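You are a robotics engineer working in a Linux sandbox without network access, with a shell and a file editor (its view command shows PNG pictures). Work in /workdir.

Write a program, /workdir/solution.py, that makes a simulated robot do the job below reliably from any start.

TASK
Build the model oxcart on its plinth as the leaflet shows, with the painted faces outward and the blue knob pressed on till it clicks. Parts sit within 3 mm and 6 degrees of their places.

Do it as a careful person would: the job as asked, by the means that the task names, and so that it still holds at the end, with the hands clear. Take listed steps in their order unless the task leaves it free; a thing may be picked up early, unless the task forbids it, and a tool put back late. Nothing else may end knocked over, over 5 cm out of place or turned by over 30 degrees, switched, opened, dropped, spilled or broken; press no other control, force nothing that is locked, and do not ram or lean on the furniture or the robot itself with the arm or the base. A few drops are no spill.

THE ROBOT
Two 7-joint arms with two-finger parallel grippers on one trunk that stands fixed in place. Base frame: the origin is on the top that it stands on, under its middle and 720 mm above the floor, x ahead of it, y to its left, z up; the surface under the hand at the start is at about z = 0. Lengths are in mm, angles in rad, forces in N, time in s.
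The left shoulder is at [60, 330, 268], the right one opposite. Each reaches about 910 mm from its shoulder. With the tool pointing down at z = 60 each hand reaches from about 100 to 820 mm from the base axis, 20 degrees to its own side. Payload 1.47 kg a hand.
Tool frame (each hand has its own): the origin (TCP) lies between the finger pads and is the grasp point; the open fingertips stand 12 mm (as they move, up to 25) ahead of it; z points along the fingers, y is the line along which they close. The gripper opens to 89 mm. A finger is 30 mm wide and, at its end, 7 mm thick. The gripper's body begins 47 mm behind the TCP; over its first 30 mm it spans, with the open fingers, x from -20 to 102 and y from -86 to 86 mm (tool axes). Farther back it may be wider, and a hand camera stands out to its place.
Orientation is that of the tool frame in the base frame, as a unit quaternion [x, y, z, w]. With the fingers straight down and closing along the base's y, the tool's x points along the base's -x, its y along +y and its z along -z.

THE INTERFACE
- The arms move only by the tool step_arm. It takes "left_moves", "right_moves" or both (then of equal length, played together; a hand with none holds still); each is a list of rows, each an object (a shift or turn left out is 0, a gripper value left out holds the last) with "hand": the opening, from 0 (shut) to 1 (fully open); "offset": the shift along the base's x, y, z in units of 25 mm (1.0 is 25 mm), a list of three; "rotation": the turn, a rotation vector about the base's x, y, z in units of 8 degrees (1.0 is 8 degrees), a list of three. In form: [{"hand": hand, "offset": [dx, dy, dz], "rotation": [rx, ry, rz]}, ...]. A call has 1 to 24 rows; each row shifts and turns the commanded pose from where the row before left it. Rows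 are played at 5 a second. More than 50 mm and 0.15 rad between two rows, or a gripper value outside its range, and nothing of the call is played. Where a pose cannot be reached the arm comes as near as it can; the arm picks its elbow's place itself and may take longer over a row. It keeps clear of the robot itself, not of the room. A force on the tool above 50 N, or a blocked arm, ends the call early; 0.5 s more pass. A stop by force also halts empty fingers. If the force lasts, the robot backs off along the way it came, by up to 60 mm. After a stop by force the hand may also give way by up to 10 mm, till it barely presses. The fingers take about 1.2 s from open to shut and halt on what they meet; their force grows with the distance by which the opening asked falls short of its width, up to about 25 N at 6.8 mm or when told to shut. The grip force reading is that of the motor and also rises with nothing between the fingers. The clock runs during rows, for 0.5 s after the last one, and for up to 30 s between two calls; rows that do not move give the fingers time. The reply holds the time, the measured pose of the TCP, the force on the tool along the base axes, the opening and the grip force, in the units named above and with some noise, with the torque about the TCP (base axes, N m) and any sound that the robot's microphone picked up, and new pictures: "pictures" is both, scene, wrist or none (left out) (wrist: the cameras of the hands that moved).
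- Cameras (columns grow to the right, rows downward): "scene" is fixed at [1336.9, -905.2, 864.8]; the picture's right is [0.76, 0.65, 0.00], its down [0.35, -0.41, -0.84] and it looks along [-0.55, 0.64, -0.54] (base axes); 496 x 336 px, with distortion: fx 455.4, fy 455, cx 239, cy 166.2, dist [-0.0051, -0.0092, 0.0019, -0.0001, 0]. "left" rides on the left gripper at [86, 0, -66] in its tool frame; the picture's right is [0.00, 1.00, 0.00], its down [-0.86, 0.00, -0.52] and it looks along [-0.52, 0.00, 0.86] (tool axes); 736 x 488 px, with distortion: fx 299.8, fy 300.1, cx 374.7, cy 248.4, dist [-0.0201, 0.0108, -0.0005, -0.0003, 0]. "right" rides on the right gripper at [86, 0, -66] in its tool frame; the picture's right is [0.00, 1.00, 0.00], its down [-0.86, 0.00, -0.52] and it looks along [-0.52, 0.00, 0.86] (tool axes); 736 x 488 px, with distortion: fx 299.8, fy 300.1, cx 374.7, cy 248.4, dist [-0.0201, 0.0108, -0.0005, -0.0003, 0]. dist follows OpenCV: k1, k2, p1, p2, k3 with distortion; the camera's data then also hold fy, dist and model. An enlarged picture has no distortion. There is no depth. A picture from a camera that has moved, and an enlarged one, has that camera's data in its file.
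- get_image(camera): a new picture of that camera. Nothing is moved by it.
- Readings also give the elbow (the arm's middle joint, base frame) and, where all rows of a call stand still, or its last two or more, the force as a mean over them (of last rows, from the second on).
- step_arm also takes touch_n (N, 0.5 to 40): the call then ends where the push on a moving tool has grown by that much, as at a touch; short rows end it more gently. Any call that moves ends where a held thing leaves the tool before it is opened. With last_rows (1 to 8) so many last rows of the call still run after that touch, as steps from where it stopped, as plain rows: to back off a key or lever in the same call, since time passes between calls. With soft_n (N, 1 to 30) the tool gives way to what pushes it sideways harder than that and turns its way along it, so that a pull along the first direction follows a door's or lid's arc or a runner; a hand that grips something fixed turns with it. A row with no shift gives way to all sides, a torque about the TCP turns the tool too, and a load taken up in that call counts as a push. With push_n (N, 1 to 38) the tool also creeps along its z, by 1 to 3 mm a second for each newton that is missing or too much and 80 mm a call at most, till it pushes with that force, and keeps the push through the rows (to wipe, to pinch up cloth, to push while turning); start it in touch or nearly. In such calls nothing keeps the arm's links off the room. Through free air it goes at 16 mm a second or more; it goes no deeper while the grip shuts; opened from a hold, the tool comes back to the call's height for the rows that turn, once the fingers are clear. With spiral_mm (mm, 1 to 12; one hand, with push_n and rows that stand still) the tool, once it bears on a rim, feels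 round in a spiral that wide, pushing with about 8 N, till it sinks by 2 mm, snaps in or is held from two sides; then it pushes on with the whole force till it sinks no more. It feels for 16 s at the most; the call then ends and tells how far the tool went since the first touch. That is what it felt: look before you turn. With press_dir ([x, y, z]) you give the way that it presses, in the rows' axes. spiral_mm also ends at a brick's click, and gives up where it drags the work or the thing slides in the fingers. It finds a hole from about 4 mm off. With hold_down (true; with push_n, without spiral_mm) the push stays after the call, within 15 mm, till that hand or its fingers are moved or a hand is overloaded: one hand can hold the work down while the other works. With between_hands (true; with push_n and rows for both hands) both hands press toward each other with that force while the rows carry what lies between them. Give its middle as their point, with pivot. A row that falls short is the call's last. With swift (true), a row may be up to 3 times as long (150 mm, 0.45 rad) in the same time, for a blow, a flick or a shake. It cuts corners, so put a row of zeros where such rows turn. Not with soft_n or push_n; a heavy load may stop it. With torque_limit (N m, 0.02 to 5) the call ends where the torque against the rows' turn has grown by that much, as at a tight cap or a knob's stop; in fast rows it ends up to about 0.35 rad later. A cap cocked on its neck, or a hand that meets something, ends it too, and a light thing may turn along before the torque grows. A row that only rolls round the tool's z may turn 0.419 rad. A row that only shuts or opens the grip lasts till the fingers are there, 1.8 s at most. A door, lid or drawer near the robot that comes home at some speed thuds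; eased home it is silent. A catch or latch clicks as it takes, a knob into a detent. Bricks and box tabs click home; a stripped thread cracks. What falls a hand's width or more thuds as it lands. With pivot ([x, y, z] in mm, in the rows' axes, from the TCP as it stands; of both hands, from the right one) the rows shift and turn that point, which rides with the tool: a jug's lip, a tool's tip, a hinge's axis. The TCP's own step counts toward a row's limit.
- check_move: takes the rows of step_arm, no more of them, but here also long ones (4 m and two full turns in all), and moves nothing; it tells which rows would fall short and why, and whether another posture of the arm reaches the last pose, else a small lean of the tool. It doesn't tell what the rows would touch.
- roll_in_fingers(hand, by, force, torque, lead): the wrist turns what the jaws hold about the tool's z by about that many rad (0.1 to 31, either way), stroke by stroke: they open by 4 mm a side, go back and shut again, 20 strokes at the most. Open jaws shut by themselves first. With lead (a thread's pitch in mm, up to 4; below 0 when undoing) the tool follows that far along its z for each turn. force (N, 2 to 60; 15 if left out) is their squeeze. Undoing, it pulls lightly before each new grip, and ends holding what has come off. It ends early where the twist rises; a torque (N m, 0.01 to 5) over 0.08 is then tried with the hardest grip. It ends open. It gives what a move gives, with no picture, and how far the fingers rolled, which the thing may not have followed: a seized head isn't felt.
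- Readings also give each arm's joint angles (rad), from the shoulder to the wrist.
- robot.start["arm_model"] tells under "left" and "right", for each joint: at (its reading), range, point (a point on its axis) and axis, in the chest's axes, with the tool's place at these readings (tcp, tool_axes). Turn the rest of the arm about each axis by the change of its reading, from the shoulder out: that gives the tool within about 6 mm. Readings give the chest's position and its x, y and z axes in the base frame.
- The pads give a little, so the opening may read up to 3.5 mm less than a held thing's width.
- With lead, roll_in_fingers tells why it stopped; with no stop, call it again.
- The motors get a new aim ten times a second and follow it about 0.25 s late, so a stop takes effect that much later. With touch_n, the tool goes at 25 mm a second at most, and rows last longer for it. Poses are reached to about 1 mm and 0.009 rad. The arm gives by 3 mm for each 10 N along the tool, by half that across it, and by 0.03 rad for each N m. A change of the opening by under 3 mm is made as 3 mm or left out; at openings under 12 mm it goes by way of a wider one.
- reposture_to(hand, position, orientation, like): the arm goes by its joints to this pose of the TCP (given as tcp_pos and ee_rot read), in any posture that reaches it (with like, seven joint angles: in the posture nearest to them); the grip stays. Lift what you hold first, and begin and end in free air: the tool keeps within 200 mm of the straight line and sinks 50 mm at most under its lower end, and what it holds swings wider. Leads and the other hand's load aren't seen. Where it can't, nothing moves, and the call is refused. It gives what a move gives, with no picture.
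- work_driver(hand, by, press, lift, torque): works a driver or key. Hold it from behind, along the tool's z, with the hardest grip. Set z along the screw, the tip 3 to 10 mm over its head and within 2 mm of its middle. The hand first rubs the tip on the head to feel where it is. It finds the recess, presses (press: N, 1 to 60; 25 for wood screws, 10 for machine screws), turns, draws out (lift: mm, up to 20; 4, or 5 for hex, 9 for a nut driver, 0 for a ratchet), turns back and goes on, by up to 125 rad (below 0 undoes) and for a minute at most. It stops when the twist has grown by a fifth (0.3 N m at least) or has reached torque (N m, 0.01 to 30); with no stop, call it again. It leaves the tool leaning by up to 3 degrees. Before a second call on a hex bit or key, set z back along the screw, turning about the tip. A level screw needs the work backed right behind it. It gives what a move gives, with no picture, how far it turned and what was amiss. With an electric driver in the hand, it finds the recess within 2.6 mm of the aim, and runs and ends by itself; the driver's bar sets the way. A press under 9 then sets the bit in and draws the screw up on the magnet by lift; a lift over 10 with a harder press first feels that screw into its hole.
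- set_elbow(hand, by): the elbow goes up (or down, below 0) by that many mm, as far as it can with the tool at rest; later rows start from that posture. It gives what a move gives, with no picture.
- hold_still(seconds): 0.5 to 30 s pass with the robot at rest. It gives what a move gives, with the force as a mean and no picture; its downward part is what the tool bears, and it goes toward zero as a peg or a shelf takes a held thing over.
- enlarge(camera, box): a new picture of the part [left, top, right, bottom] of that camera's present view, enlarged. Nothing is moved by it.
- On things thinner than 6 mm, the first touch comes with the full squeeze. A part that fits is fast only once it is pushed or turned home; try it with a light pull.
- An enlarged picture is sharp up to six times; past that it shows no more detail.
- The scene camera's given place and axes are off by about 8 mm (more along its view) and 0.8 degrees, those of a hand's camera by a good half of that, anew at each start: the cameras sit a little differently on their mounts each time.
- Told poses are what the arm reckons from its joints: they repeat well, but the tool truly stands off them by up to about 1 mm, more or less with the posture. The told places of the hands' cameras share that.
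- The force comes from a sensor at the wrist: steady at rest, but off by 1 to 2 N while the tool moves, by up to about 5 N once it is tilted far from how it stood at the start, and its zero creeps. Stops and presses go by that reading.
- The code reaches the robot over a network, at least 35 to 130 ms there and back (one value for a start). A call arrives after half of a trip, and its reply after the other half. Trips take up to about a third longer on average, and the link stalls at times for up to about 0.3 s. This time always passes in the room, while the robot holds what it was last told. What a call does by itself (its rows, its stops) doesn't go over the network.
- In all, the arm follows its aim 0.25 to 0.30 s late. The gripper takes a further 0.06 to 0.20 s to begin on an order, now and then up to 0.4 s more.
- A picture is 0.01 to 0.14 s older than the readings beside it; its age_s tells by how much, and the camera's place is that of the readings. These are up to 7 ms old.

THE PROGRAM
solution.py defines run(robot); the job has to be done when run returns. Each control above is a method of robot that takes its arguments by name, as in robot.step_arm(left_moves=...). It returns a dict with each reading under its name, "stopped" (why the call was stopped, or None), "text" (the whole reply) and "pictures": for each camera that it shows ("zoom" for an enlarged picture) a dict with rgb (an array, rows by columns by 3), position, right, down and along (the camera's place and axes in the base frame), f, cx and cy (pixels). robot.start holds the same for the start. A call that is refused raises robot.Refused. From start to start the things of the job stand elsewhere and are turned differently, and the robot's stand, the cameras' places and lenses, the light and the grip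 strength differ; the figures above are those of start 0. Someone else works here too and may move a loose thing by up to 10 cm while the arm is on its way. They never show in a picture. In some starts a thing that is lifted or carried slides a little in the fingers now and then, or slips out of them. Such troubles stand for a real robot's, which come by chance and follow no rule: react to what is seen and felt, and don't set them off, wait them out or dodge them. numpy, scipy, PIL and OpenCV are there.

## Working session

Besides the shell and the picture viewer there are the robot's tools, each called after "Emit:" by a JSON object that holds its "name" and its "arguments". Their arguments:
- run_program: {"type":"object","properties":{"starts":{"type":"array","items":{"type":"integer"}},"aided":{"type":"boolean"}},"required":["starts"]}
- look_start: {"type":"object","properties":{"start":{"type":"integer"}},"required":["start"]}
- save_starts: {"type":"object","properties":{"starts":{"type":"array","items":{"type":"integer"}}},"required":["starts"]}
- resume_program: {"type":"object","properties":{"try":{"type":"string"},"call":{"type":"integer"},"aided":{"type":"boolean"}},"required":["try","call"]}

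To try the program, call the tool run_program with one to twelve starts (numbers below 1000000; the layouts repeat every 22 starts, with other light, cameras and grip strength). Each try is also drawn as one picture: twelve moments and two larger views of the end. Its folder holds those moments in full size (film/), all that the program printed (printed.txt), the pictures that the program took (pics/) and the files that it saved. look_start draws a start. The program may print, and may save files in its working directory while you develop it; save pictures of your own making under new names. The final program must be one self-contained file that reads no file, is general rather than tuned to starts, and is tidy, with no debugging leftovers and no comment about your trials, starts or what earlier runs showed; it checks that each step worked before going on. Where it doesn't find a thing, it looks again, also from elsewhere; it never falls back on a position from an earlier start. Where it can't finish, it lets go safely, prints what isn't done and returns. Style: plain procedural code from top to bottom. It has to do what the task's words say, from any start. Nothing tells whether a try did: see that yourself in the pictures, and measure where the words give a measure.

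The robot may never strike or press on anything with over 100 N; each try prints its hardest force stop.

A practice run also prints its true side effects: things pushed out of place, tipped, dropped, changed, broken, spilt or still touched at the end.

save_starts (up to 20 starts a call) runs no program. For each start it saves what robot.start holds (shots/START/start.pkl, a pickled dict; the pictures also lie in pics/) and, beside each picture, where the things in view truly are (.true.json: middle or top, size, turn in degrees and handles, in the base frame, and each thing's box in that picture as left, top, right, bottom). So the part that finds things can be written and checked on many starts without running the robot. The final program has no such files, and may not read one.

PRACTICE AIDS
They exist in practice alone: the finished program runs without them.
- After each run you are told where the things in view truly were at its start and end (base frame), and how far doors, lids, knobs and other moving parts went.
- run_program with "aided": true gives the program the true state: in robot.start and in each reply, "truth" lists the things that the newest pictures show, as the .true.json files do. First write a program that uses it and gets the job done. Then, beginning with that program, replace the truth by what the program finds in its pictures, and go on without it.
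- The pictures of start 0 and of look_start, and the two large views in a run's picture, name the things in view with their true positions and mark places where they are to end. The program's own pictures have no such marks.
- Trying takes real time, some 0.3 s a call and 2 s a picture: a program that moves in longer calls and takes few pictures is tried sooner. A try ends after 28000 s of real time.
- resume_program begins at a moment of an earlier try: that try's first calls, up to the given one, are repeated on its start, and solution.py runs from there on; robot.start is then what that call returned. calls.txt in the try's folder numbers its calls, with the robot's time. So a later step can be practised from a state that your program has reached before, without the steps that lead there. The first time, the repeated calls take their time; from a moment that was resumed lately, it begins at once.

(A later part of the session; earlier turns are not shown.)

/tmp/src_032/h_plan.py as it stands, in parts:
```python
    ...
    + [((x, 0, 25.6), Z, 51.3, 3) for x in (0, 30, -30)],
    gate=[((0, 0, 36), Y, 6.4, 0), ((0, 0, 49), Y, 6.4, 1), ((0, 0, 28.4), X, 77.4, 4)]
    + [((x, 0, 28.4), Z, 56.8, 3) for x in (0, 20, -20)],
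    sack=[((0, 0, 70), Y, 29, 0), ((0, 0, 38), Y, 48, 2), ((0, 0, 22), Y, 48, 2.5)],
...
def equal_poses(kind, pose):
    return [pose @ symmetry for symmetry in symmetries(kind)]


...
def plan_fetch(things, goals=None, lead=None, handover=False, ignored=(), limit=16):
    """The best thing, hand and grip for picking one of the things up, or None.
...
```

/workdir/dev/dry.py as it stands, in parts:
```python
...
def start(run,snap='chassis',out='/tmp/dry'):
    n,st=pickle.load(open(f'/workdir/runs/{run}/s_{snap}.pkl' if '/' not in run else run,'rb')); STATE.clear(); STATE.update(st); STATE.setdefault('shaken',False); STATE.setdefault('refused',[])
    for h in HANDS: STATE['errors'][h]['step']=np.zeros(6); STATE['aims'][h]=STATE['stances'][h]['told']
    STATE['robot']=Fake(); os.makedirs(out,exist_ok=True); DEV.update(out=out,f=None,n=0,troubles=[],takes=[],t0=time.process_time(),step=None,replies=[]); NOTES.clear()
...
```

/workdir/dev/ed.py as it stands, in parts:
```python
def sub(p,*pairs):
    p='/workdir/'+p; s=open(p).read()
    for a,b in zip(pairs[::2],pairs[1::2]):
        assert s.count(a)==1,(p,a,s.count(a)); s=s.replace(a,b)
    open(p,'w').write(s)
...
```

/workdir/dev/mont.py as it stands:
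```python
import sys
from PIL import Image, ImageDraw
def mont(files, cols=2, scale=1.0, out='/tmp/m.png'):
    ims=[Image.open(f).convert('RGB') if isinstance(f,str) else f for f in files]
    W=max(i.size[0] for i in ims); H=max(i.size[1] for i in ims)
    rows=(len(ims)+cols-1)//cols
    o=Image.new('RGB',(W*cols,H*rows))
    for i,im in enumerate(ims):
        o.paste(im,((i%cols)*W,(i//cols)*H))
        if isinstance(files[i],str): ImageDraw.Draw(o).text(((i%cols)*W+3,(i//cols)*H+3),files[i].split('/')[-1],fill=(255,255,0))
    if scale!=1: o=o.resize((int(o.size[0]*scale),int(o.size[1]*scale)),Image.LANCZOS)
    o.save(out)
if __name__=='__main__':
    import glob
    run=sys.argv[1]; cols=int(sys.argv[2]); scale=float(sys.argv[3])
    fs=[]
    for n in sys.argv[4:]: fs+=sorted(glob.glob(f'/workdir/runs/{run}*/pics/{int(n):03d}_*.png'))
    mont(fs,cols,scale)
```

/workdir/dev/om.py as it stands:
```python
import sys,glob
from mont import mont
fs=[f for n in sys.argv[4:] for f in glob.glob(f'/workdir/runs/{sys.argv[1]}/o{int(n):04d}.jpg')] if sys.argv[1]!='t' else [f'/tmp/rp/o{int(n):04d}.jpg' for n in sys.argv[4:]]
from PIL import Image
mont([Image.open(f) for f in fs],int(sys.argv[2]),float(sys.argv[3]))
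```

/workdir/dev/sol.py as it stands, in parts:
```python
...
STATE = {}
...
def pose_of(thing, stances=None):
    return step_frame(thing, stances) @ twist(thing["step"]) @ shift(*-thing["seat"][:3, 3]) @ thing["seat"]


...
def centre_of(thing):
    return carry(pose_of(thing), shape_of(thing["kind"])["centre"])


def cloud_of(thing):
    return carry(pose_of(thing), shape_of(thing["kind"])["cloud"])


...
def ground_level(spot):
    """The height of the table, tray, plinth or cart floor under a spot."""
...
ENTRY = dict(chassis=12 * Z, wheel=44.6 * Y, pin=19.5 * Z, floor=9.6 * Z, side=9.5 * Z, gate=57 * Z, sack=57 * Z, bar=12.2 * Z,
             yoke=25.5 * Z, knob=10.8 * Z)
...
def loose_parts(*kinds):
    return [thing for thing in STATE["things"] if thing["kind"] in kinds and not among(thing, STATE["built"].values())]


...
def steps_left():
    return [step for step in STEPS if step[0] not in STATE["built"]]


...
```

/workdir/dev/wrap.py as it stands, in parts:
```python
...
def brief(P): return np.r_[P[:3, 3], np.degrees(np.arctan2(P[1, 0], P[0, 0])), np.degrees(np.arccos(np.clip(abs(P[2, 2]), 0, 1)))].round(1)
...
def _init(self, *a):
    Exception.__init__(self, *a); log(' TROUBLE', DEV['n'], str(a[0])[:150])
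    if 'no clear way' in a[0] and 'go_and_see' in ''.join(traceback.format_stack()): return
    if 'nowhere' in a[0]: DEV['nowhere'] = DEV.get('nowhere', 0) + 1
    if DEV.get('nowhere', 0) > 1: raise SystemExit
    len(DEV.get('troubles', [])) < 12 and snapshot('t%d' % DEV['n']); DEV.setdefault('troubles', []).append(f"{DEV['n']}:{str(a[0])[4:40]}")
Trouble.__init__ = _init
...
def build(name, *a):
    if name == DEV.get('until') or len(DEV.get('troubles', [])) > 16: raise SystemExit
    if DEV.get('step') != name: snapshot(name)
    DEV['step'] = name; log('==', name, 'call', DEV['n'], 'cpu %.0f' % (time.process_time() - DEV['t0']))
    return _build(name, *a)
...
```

```bash
cd /workdir/dev; sed -i "s/if name == DEV.get('until') or len(DEV.get('troubles', \[\])) > 16: raise SystemExit/if name == DEV.get('until') or len(DEV.get('troubles', [])) > 60: raise SystemExit/; s/len(DEV.get('troubles', \[\])) < 12 and snapshot/len(DEV.get('troubles', [])) < 30 and snapshot/" wrap.py; sed -i "s/if DEV.get('nowhere', 0) > 1: raise SystemExit/if DEV.get('nowhere', 0) > 2: raise SystemExit/" wrap.py; ls ../runs/032_start85/s_*; cat > /tmp/e.py <<'E'
from ed import *
sub('src/h_plan.py','''    gate=[((0, 0, 36), Y, 6.4, 0), ((0, 0, 49), Y, 6.4, 1), ((0, 0, 28.4), X, 77.4, 4)]
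    + [((x, 0, 28.4), Z, 56.8, 3) for x in (0, 20, -20)],''','''    gate=[((0, 0, 36), Y, 6.4, 0), ((0, 0, 49), Y, 6.4, 1), ((0, 1.2, 28.4), X, 77.4, 3)]
    + [((x, 1.2, 28.4), Z, 56.8, 3) for x in (0, 20, -20)],''')
E
PYTHONPATH=. python /tmp/e.py; python build.py; cat > q.py <<'E'
from dry import *
for snap in sys.argv[1:]:
    start('032_start85',snap,out='/tmp/x85'+snap)
    g=loose_parts('gate')[0]; g['lost']=False
    name,parent,place=steps_left()[0]; P=pose_of(STATE['built'][parent])@place
    goals=equal_poses('gate',P); lead=P[:3,:3]@ENTRY['gate']
    print(snap,brief(pose_of(g)),'gap under %.1f'%(cloud_of(g)[:,2].min()-ground_level(centre_of(g))))
    for places,ho,limit in ((None,False,20),(goals,True,12),(goals,True,20)):
        t=time.process_time(); p=plan_fetch([g],places,lead+15*Z,ho,(),limit)
        print('  ',ho,limit,p and (p['hand'],round(p['cost'],1),p['width'],brief(pose_of(g)@p['tool'])),'cpu %.0f'%(time.process_time()-t),flush=True)
E
(./py q.py t679 t709 > /tmp/a0.txt 2>&1 &) ; ./py q.py t724 t744 t659; sleep 20; cat /tmp/a0.txt
```

```text
../runs/032_start85/s_chassis.pkl
../runs/032_start85/s_end.pkl
../runs/032_start85/s_floor.pkl
../runs/032_start85/s_front_bar.pkl
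../runs/032_start85/s_front_gate.pkl
../runs/032_start85/s_front_sack.pkl
../runs/032_start85/s_inspect260.pkl
../runs/032_start85/s_inspect540.pkl
../runs/032_start85/s_inspect632.pkl
../runs/032_start85/s_left_pin.pkl
../runs/032_start85/s_left_side.pkl
../runs/032_start85/s_left_wheel.pkl
../runs/032_start85/s_rear_bar.pkl
../runs/032_start85/s_rear_gate.pkl
../runs/032_start85/s_rear_sack.pkl
../runs/032_start85/s_right_pin.pkl
../runs/032_start85/s_right_side.pkl
../runs/032_start85/s_right_wheel.pkl
../runs/032_start85/s_t246.pkl
../runs/032_start85/s_t247.pkl
../runs/032_start85/s_t514.pkl
../runs/032_start85/s_t515.pkl
../runs/032_start85/s_t610.pkl
../runs/032_start85/s_t659.pkl
../runs/032_start85/s_t679.pkl
../runs/032_start85/s_t709.pkl
../runs/032_start85/s_t724.pkl
../runs/032_start85/s_yoke.pkl
t724 [559.8 334.4  10.4  44.9  89.9] gap under -0.1
   False 20 ('left', np.float64(7.3), 56.8, array([594. , 328.4,  29.7,  44.9,   0.1])) cpu 9
   True 12 ('left', np.float64(7.9), 77.4, array([579.8, 314.3,  24.5, -45.1,   0.1])) cpu 12
   True 20 ('left', np.float64(7.9), 77.4, array([579.8, 314.3,  24.5, -45.1,   0.1])) cpu 12
t679 [570.9 228.1   8.8 -22.6  88.3] gap under -1.8
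   False 20 ('left', np.float64(8.6), 56.8, array([584.2, 192.5,  31. , -22.1,  15. ])) cpu 10
   True 12 None cpu 12
   True 20 None cpu 14
t709 [551.3 314.3  10.2  89.9  89.9] gap under -0.4
   False 20 ('left', np.float64(7.8), 56.8, array([579.7, 334.2,  29.4,  89.9,   0.2])) cpu 6Traceback (most recent call last):
  File "/workdir/dev/q.py", line 3, in <module>
    start('032_start85',snap,out='/tmp/x85'+snap)
    ~~~~~^^^^^^^^^^^^^^^^^^^^^^^^^^^^^^^^^^^^^^^^
  File "/workdir/dev/dry.py", line 61, in start
    n,st=pickle.load(open(f'/workdir/runs/{run}/s_{snap}.pkl' if '/' not in run else run,'rb')); STATE.clear(); STATE.update(st); STATE.setdefault('shaken',False); STATE.setdefault('refused',[])
                     ~~~~^^^^^^^^^^^^^^^^^^^^^^^^^^^^^^^^^^^^^^^^^^^^^^^^^^^^^^^^^^^^^^^^^^^^^
FileNotFoundError: [Errno 2] No such file or directory: '/workdir/runs/032_start85/s_t744.pkl'
```

```bash
cd /workdir/dev; sleep 20; cat /tmp/a0.txt; python om.py 032_start85 3 0.58 $(ls ../runs/032_start85/o0*.jpg | sed -E 's/.*o0*([0-9]+).jpg/\1/' | awk '$1>640 && $1<790' | head -9); ./lg 032_start85 645 660 170 | grep -v '^ *[0-9]* hold'
```

```text
t679 [570.9 228.1   8.8 -22.6  88.3] gap under -1.8
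   False 20 ('left', np.float64(8.6), 56.8, array([584.2, 192.5,  31. , -22.1,  15. ])) cpu 10
   True 12 None cpu 12
   True 20 None cpu 14
t709 [551.3 314.3  10.2  89.9  89.9] gap under -0.4
   False 20 ('left', np.float64(7.8), 56.8, array([579.7, 334.2,  29.4,  89.9,   0.2])) cpu 6
   True 12 ('left', np.float64(8.5), 56.8, array([579.7, 345.2,  29.5,  89.9,   0.2])) cpu 12
   True 20 ('left', np.float64(8.5), 56.8, array([579.7, 345.2,  29.5,  89.9,   0.2])) cpu 12
 646 repo r[330.3 -480.5 300.1 90 0.1] w88.8 F[0 -0.2 0.8] 
 647 step1 l[330.5 479.6 300 -89.8 0.2] w74.8 F[0 0.3 0.3] 
 649 repo l[556.6 122.2 122.5 -27.2 6.2] w74.8 F[0.1 0.4 0.2] 
 650 step2 t12 l[556.6 121.8 89.1 -27.2 6.1] w74.8 F[0.1 0.3 0.4] 
 fit [652] gate[-0.8 -0.2 -0.1 -0.4 0.2 -0.3][0.97 0.7 114]
 653 step3 t12 l[557.1 118.7 63.8 -27.3 5.7] w74.8 F[0.1 0.3 0.3] 
 654 step10 t6 l[556.8 115.4 33.9 -27.3 5.8] w74.8 F[0.2 0.4 0.4] 
 655 step1 l[557.2 115.6 33.7 -27.3 5.6] w0.0 F[-1.1 -0.7 3.2] 
 657 step1 l[557.2 115.4 34.4 -27.2 5.4] w75.2 F[0.2 0.8 0.6] 
 659 step5 t12 l[557.1 121.2 88.2 -27.1 5.4] w75.2 F[0.1 0.4 0.3] 
 TROUBLE 659 the gate did not come between the fingers
```

View /tmp/m.png

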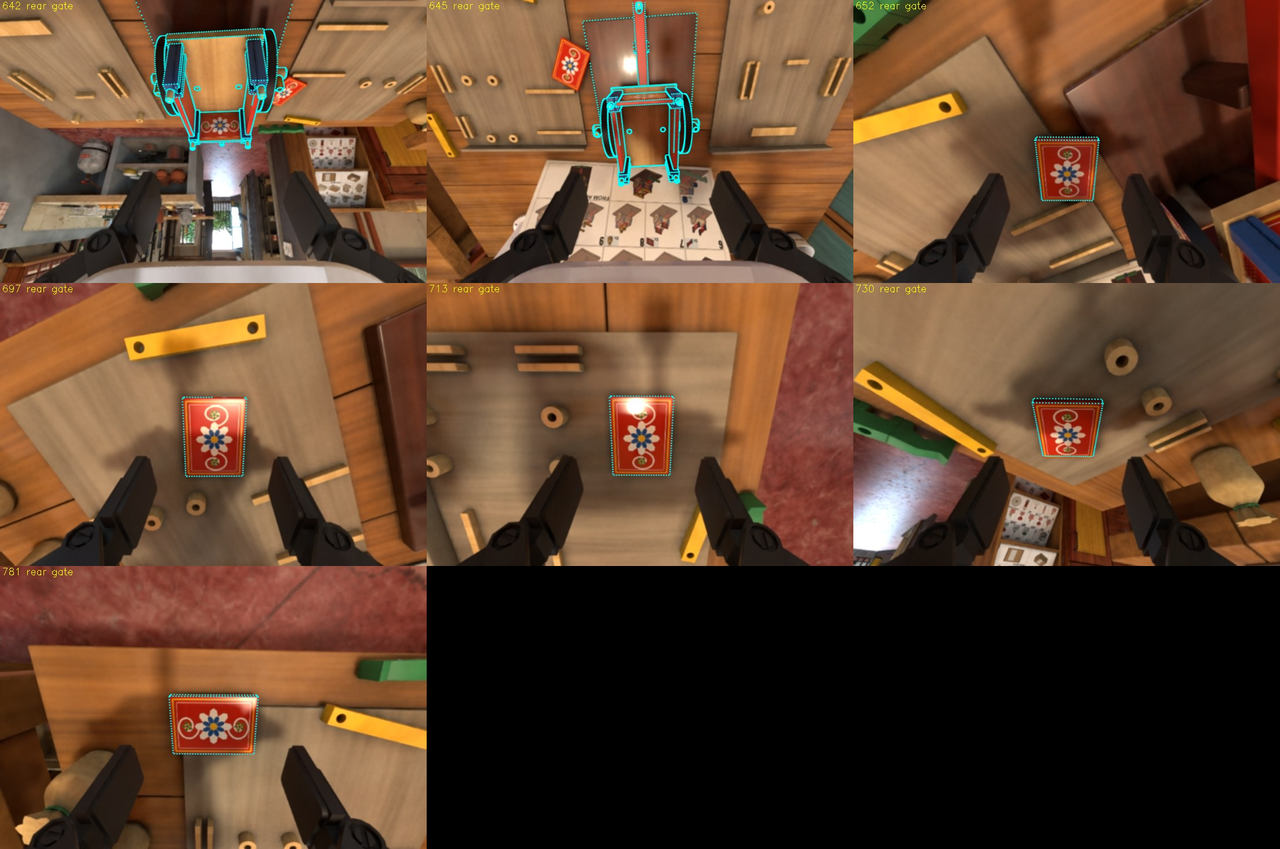

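```bash
cd /workdir/dev; ./lg 032_start67 62 124 170 | grep -v -E '^ *[0-9]* (hold|step1 )' | head -40; python om.py 032_start67 2 0.8 $(ls ../runs/032_start67/o0*.jpg | sed -E 's/.*o0*([0-9]+).jpg/\1/' | awk '$1>70 && $1<112' | sed -n '1,2p;$p' ) $(ls ../runs/032_start67/o0*.jpg | sed -E 's/.*o0*([0-9]+).jpg/\1/' | awk '$1>70 && $1<112' | tail -2 | head -1)
```

```text
 63 step7 t12 r[431.2 -351.2 81.9 -3.9 0.1] w16.1 F[0 -0.1 -0.8] 
 64 step24 r[471 -143.3 121.2 0.3 0.3] w16.1 F[-0.1 -0.2 -0.6] 
 65 step5 r[483.6 -77.9 121.8 1.4 0.1] w16.1 F[-0.1 -0.3 -0.8] 
 67 repo l[405.3 54.6 281.9 120 34.8] w88.9 F[0.8 0.3 -1.3] 
 fit [69, 71] plinth[-0.4 -0.3 -0 -0.3 -0.2 0][0.96 0.75 245] chassis[-0.5 -0.2 -0.9 0.1 0.1 0.1][0.96 0.85 704]
 72 step3 t12 r[483 -77.5 103 1.9 0.7] w16.1 F[-0.3 -0.2 -0.6] 
 fit [74, 76] plinth[-0.7 0.8 0 -0.5 -0.3 -0][0.89 0.74 188] chassis[-0.1 0 0.1 0 0 0][0.96 0.85 702]
 before [-0.5 -0.7 0 0.2 -0.1 0.2]
 83 step11 t4 r[482.1 -74.8 99.6 1.4 1.1] w16.1 F[-0.1 -0.1 0.7] TOUCH
 85 step9 t4 r[482.1 -74.8 99.6 1.4 1] w16.1 F[0 -0.4 0.6] TOUCH
 after [-0.1 -0.9 0 0.2 -0.2 0.2] left 12.0
 fit [90, 92] plinth[-0 -0 -0 -0.1 -0.1 -0][0.88 0.76 187] chassis[0.1 0 -0.1 0 -0 -0][0.96 0.84 699]
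 before [-1.1 -0.1 -0 0.2 -0.1 0.2]
 97 step11 t4 r[481.6 -75.5 99.6 1.4 1] w16.1 F[-0.2 -0.4 0.7] TOUCH
 99 step9 t4 r[481.4 -75.2 99.3 1.5 1.3] w16.1 F[-0.6 -0.4 0.5] TOUCH
 after [-1.4 -0.6 -0 0.8 2.3 -1.1] left -2.6
 104 step6 t12 r[478.8 -75.8 140.3 2.7 3.1] w33.9 F[-0.4 0 -0.3] 
 fit [108, 110] plinth[-0.6 0.9 0 0.1 0.1 -0][0.76 0.72 244] chassis[0.3 0.4 4.4 0.4 3 -0.1][0.98 0.88 809]
 fit [108, 110] plinth[-0.1 0.6 -0 -0.4 -0.1 -0.3][0.77 0.72 244] chassis[-0.3 1.4 -0 -0.5 -0.2 -0.3][0.98 0.88 809]
 TROUBLE 110 the chassis does not sit in its place
 confirm chassis [1.47 -1.87 0.13 0.91 0.55 1.05] [0 0 0 0 0 0] [0.98 0.88 809]
== chassis call 111 cpu 212
 112 repo l[330.4 480.2 299.3 -90 0.4] w88.9 F[0 -0.2 0.1] 
 115 step4 r[554 -73.5 225 -0.1 15.1] w88.9 F[-0.4 0.2 0] 
 118 repo r[515.7 -97 223.8 -120.2 15] w88.9 F[-0.3 -0.4 -0.2] 
 121 repo r[515.3 -51.6 224.5 120 14.9] w88.9 F[-0.3 0.3 0.2] 
 fit [117, 120, 123] plinth[1.3 -0.3 -0 0.5 0.1 -0.1][0.93 0.78 345] chassis[0 0.2 0.2 -0.1 -0.2 -0][0.99 0.89 1254]
 confirm chassis [0.13 -0.85 0.28 0.36 0.34 1.13] [0.1 -0.77 0.21 0.36 0.3 1.06] [0.99 0.88 1254]
== left wheel call 123 cpu 213
 take wheel right [505.6 -270.6 63.3 -3.6 0.4] tool [505.7 -270.3 106.2 -3.6 0.4] cost 0.10 open 29.4 cpu 214
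```

View /tmp/m.png

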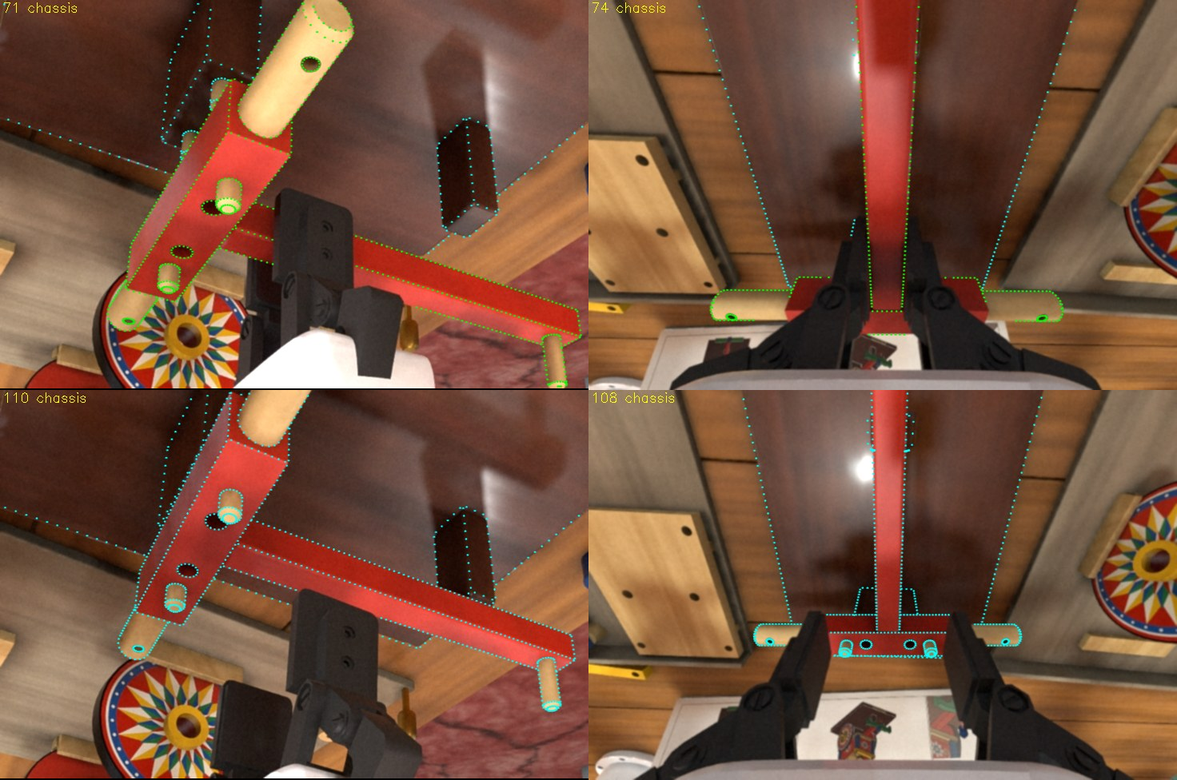

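```bash
cd /workdir/dev; ev2(){ grep -n -E '^==|TROUBLE|confirm|put_down| take | search' ../runs/$1/log.txt | cut -d: -f2- | sed -E 's/([0-9])\.([] ])/\1\2/g; s/ +/ /g; s/\[ /[/g; s/ \]/]/g' | cut -c1-150; }; ev2 032_start66 | sed -n '/== front bar/,/== yoke/p'; echo; ev2 032_start75 | sed -n '/== left pin/,/== floor/p'; echo;  ev2 032_start75 | sed -n '/== front sack/,$p' | grep -E 'TROUBLE|take|put'; echo; ev2 032_start87 | sed -n '/== yoke/,/== knob/p'
```

```text
== front bar call 647 cpu 303
 take bar left [360.7 432.8 1.1 90 0.5] tool [328.6 432.6 29.2 180 0.5] cost 2.38 open 34 cpu 311
 TROUBLE 661 the left hand was stopped in row 14 (left hand): the held thing left the tool; the commanded pose is now the measured one
 TROUBLE 662 the bar slipped out of the fingers
 search bar 3 0.73[409 174 16 142 10] 0.73[409 174 16 142 10] 0.73[409 174 16 142 10] cpu 314
== front bar call 674 cpu 314
 take bar left [409.3 174.1 16 142 9.9] tool [433.3 200.1 39.8 52.8 9.9] cost 2.50 open 34 cpu 326
 TROUBLE 680 the bar is not where it was
 search bar 3 0.75[442 215 8 150 3] 0.75[442 215 8 -30 2] 0.75[442 215 9 -30 2] cpu 329
== front bar call 692 cpu 329
 take bar left [442.4 215 8.3 150.2 2.6] tool [457.3 243.6 36.1 60.2 2.6] cost 2.67 open 34 cpu 338
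 confirm front bar [0.53 -0.17 0.58 0.07 -2.11 -0.27] [0.16 0.06 0.16 -0 -0.16 -0.18] [0.99 0.79 284]
== rear bar call 731 cpu 343
 take bar left [604.5 185.6 8.4 180 3.5] tool [602.8 153.7 36.6 -90.1 3.5] cost 2.84 open 34 cpu 353
 TROUBLE 744 the left hand was stopped in row 12 (left hand): the held thing left the tool; the commanded pose is now the measured one
 TROUBLE 745 the bar slipped out of the fingers
 search bar 3 0.71[531 147 9 29 2] 0.70[531 147 9 -151 3] 0.69[531 146 9 29 5] cpu 357
== rear bar call 771 cpu 361
 take bar left [531.4 146.7 8.9 29.4 2.3] tool [548 119.5 37.2 -60.6 2.3] cost 2.47 open 34 cpu 368
 TROUBLE 786 the left hand was stopped in row 1 (left hand): the held thing left the tool; the commanded pose is now the measured one
 TROUBLE 787 the bar slipped out of the fingers
 search bar 3 0.68[535 136 9 14 1] 0.68[535 136 9 14 1] 0.67[535 136 9 -166 1] cpu 371
== rear bar call 812 cpu 376
 take bar left [535 135.9 9.1 14 1.3] tool [542.1 104.9 37.6 104 1.3] cost 2.34 open 34 cpu 383
 confirm rear bar [-0.14 -0.96 0.47 -0.1 -0.54 -0.06] [-0.14 -0.65 0.4 -0.05 -0.1 0] [0.92 0.89 274]
== yoke call 853 cpu 390

== left pin call 183 cpu 154
 take pin right [489.9 -519.3 -0.4 -149.8 0.7] tool [492.9 -530.3 48.2 105.2 14.3] cost 2.27 open 30.8 cpu 160
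 TROUBLE 197 the right hand was stopped in row 10 (right hand): the held thing left the tool; the commanded pose is now the measured one
 TROUBLE 198 the pin slipped out of the fingers
 search pin 3 0.39[486 -235 14 95 90] 0.38[486 -235 14 95 90] 0.38[486 -235 14 95 90] cpu 163
 search pin 3 0.51[486 -235 14 96 90] 0.51[486 -235 14 96 90] 0.51[486 -235 14 96 90] cpu 165
== left pin call 231 cpu 167
 take pin right [686 -211.7 0 -162.4 0.6] tool [691.9 -221.8 48.5 122.8 14.7] cost 2.20 open 30.8 cpu 172
 confirm left pin [-0.37 0.05 0.37 0.49 2.93 -0.04] [0.1 -0.04 0.13 0.27 0.51 0] [0.65 0.65 66]
== right pin call 275 cpu 175
 take pin right [486.3 -235.1 14 95.7 89.9] tool [488.7 -228.7 37 -2.9 33.1] cost 10.89 open 11.7 cpu 256
 TROUBLE 289 the pin did not come between the fingers
 search pin 3 0.37[487 -235 14 96 89] 0.37[487 -235 14 96 89] 0.37[486 -235 14 96 89] cpu 258
 search pin 3 0.52[486 -235 14 96 90] 0.52[486 -235 14 96 90] 0.52[486 -235 14 96 90] cpu 261
== right pin call 322 cpu 263
 take pin right [486.1 -235.1 13.8 95.8 89.9] tool [505.1 -222.1 34.1 95.8 0.1] cost 6.43 open 58.5 cpu 425
 put_down pin
 TROUBLE 339 no grip was found in which the pin can be set in
== right pin call 340 cpu 429
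 take pin right [584.5 -301.7 14.7 45.2 90] tool [586 -303.2 35.8 -44.8 0] cost 3.42 open 22.7 cpu 466
 take pin HANDOVER left [591.9 -294 53.8 45.2 90] tool [623.1 -334.8 53.8 -134.8 90] cost 1.50 open 26.8 cpu 470
 TROUBLE 356 the right hand was stopped in row 20 (right hand): the arm was blocked (upper arm on something outside); the commanded pose is now the me
== right pin call 357 cpu 470
 take pin HANDOVER left [497.2 -322.4 154 177.3 45.7] tool [489.7 -289.1 192.4 -2.7 45.7] cost 1.50 open 26.8 cpu 473
 confirm right pin [-0.07 -0.32 0.07 -0.71 1.24 0] [0.04 -0.05 0.1 -0.13 0.38 -0] [0.87 0.75 84]
== floor call 407 cpu 476

 take sack left [356.5 410.7 -0.3 -98.6 0.4] tool [357 410.3 81.4 81.4 0.4] cost 0.35 open 47 cpu 510
 take sack left [628.4 362.3 22.7 -177.9 89.7] tool [627 400.4 32.5 92.1 0.3] cost 2.00 open 66 cpu 627
 take sack HANDOVER right [627.5 362.7 84.2 -178.1 89.3] tool [624.6 448.4 83.1 1.2 89.3] cost 0.25 open 43 cpu 644
 take bar left [580 144 8.1 178.1 1.5] tool [578.5 118.9 36.3 -91.9 1.5] cost 2.52 open 34 cpu 659
 take bar left [627.1 265.5 8 95.7 2.3] tool [658.8 269.8 36.2 5.7 2.3] cost 2.49 open 34 cpu 671
 take yoke left [674.9 164.1 6.9 7.5 88.2] tool [700.6 115.3 28.9 105.4 1.8] cost 3.56 open 43 cpu 685
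 take yoke HANDOVER right [674.3 164.7 48.2 91.6 89.8] tool [692.9 202.9 48.9 -74.8 89.8] cost 1.50 open 29.4 cpu 688
 TROUBLE 910 the right hand was stopped in row 11 (right hand): the held thing left the tool; the commanded pose is now the measured one
 TROUBLE 911 the yoke slipped out of the fingers
 take yoke right [495.8 -255.9 45.3 -36.5 0.3] tool [502.3 -247.1 50.8 53.5 0.3] cost 2.59 open 33.4 cpu 708
 take yoke HANDOVER left [496.3 -255.3 85.5 -36.5 0.4] tool [477.4 -280.8 57.3 53.5 0.4] cost 1.50 open 29.4 cpu 711
 take knob right [680 -1.3 -0.4 -166.4 1.6] tool [679.2 -1.3 29.6 13.6 1.6] cost 1.41 open 36.2 cpu 730

== yoke call 759 cpu 289
 take yoke left [410.6 416.5 -0.8 -57.5 0.6] tool [410.8 416.3 35.2 32.5 0.6] cost 1.44 open 33.4 cpu 291
 TROUBLE 775 the yoke did not come between the fingers
 search yoke 3 0.84[339 418 -0 -56 0] 0.84[339 418 -0 -56 0] 0.84[339 418 -0 124 0] cpu 295
== yoke call 789 cpu 295
 take yoke left [338.7 417.8 -0.5 -56.2 0.2] tool [338.8 417.7 35.5 33.8 0.2] cost 1.46 open 33.4 cpu 295
 confirm yoke [0.49 -0.1 -0.04 0.11 -1 0.03] [0.18 -0.09 -0.03 0.04 -0.3 0.01] [0.99 0.91 333]
== knob call 839 cpu 300
```

```bash
cd /workdir; ls; ls dev | head -100; wc -l src/*.py
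```

```text
dev
pics
runs
shots
solution.py
src
start0
ba.py
build.py
cal4.py
drop.py
dry.py
dv.py
e1.py
e2.py
e3.py
e4.py
e5.py
e6.py
e7.py
e8.py
e9.py
ed.py
endm.py
ev
fake.py
fit2.py
fitdim.py
geo.py
ld.py
ld2.py
lg
lint.py
lm.py
mont.py
om.py
ortho.py
parts0.py
parts1.py
py
q.py
sol.py
soldev.py
st004.pkl
st005.pkl
st2.pkl
t1.py
t10.py
t11.py
t12.py
t13.py
t14.py
t2.py
t20.py
t21.py
t22.py
t23.py
t24.py
t25.py
t26.py
t27.py
t28.py
t29.py
t3.py
t30.py
t31.py
t32.py
t33.py
t34.py
t4.py
t5.py
t6.py
t7.py
t8.py
t9.py
truth.py
vw.py
why.py
wrap.py
x1.py
xlib.py
   171 src/a_geometry.py
    88 src/b_shapes.py
   105 src/c_vision.py
   151 src/d_fit.py
   308 src/e_find.py
   367 src/f_arm.py
   153 src/g_look.py
   271 src/h_plan.py
   376 src/i_job.py
   131 src/j_floor.py
    49 src/k_knob.py
    82 src/z_run.py
  2252 total
```

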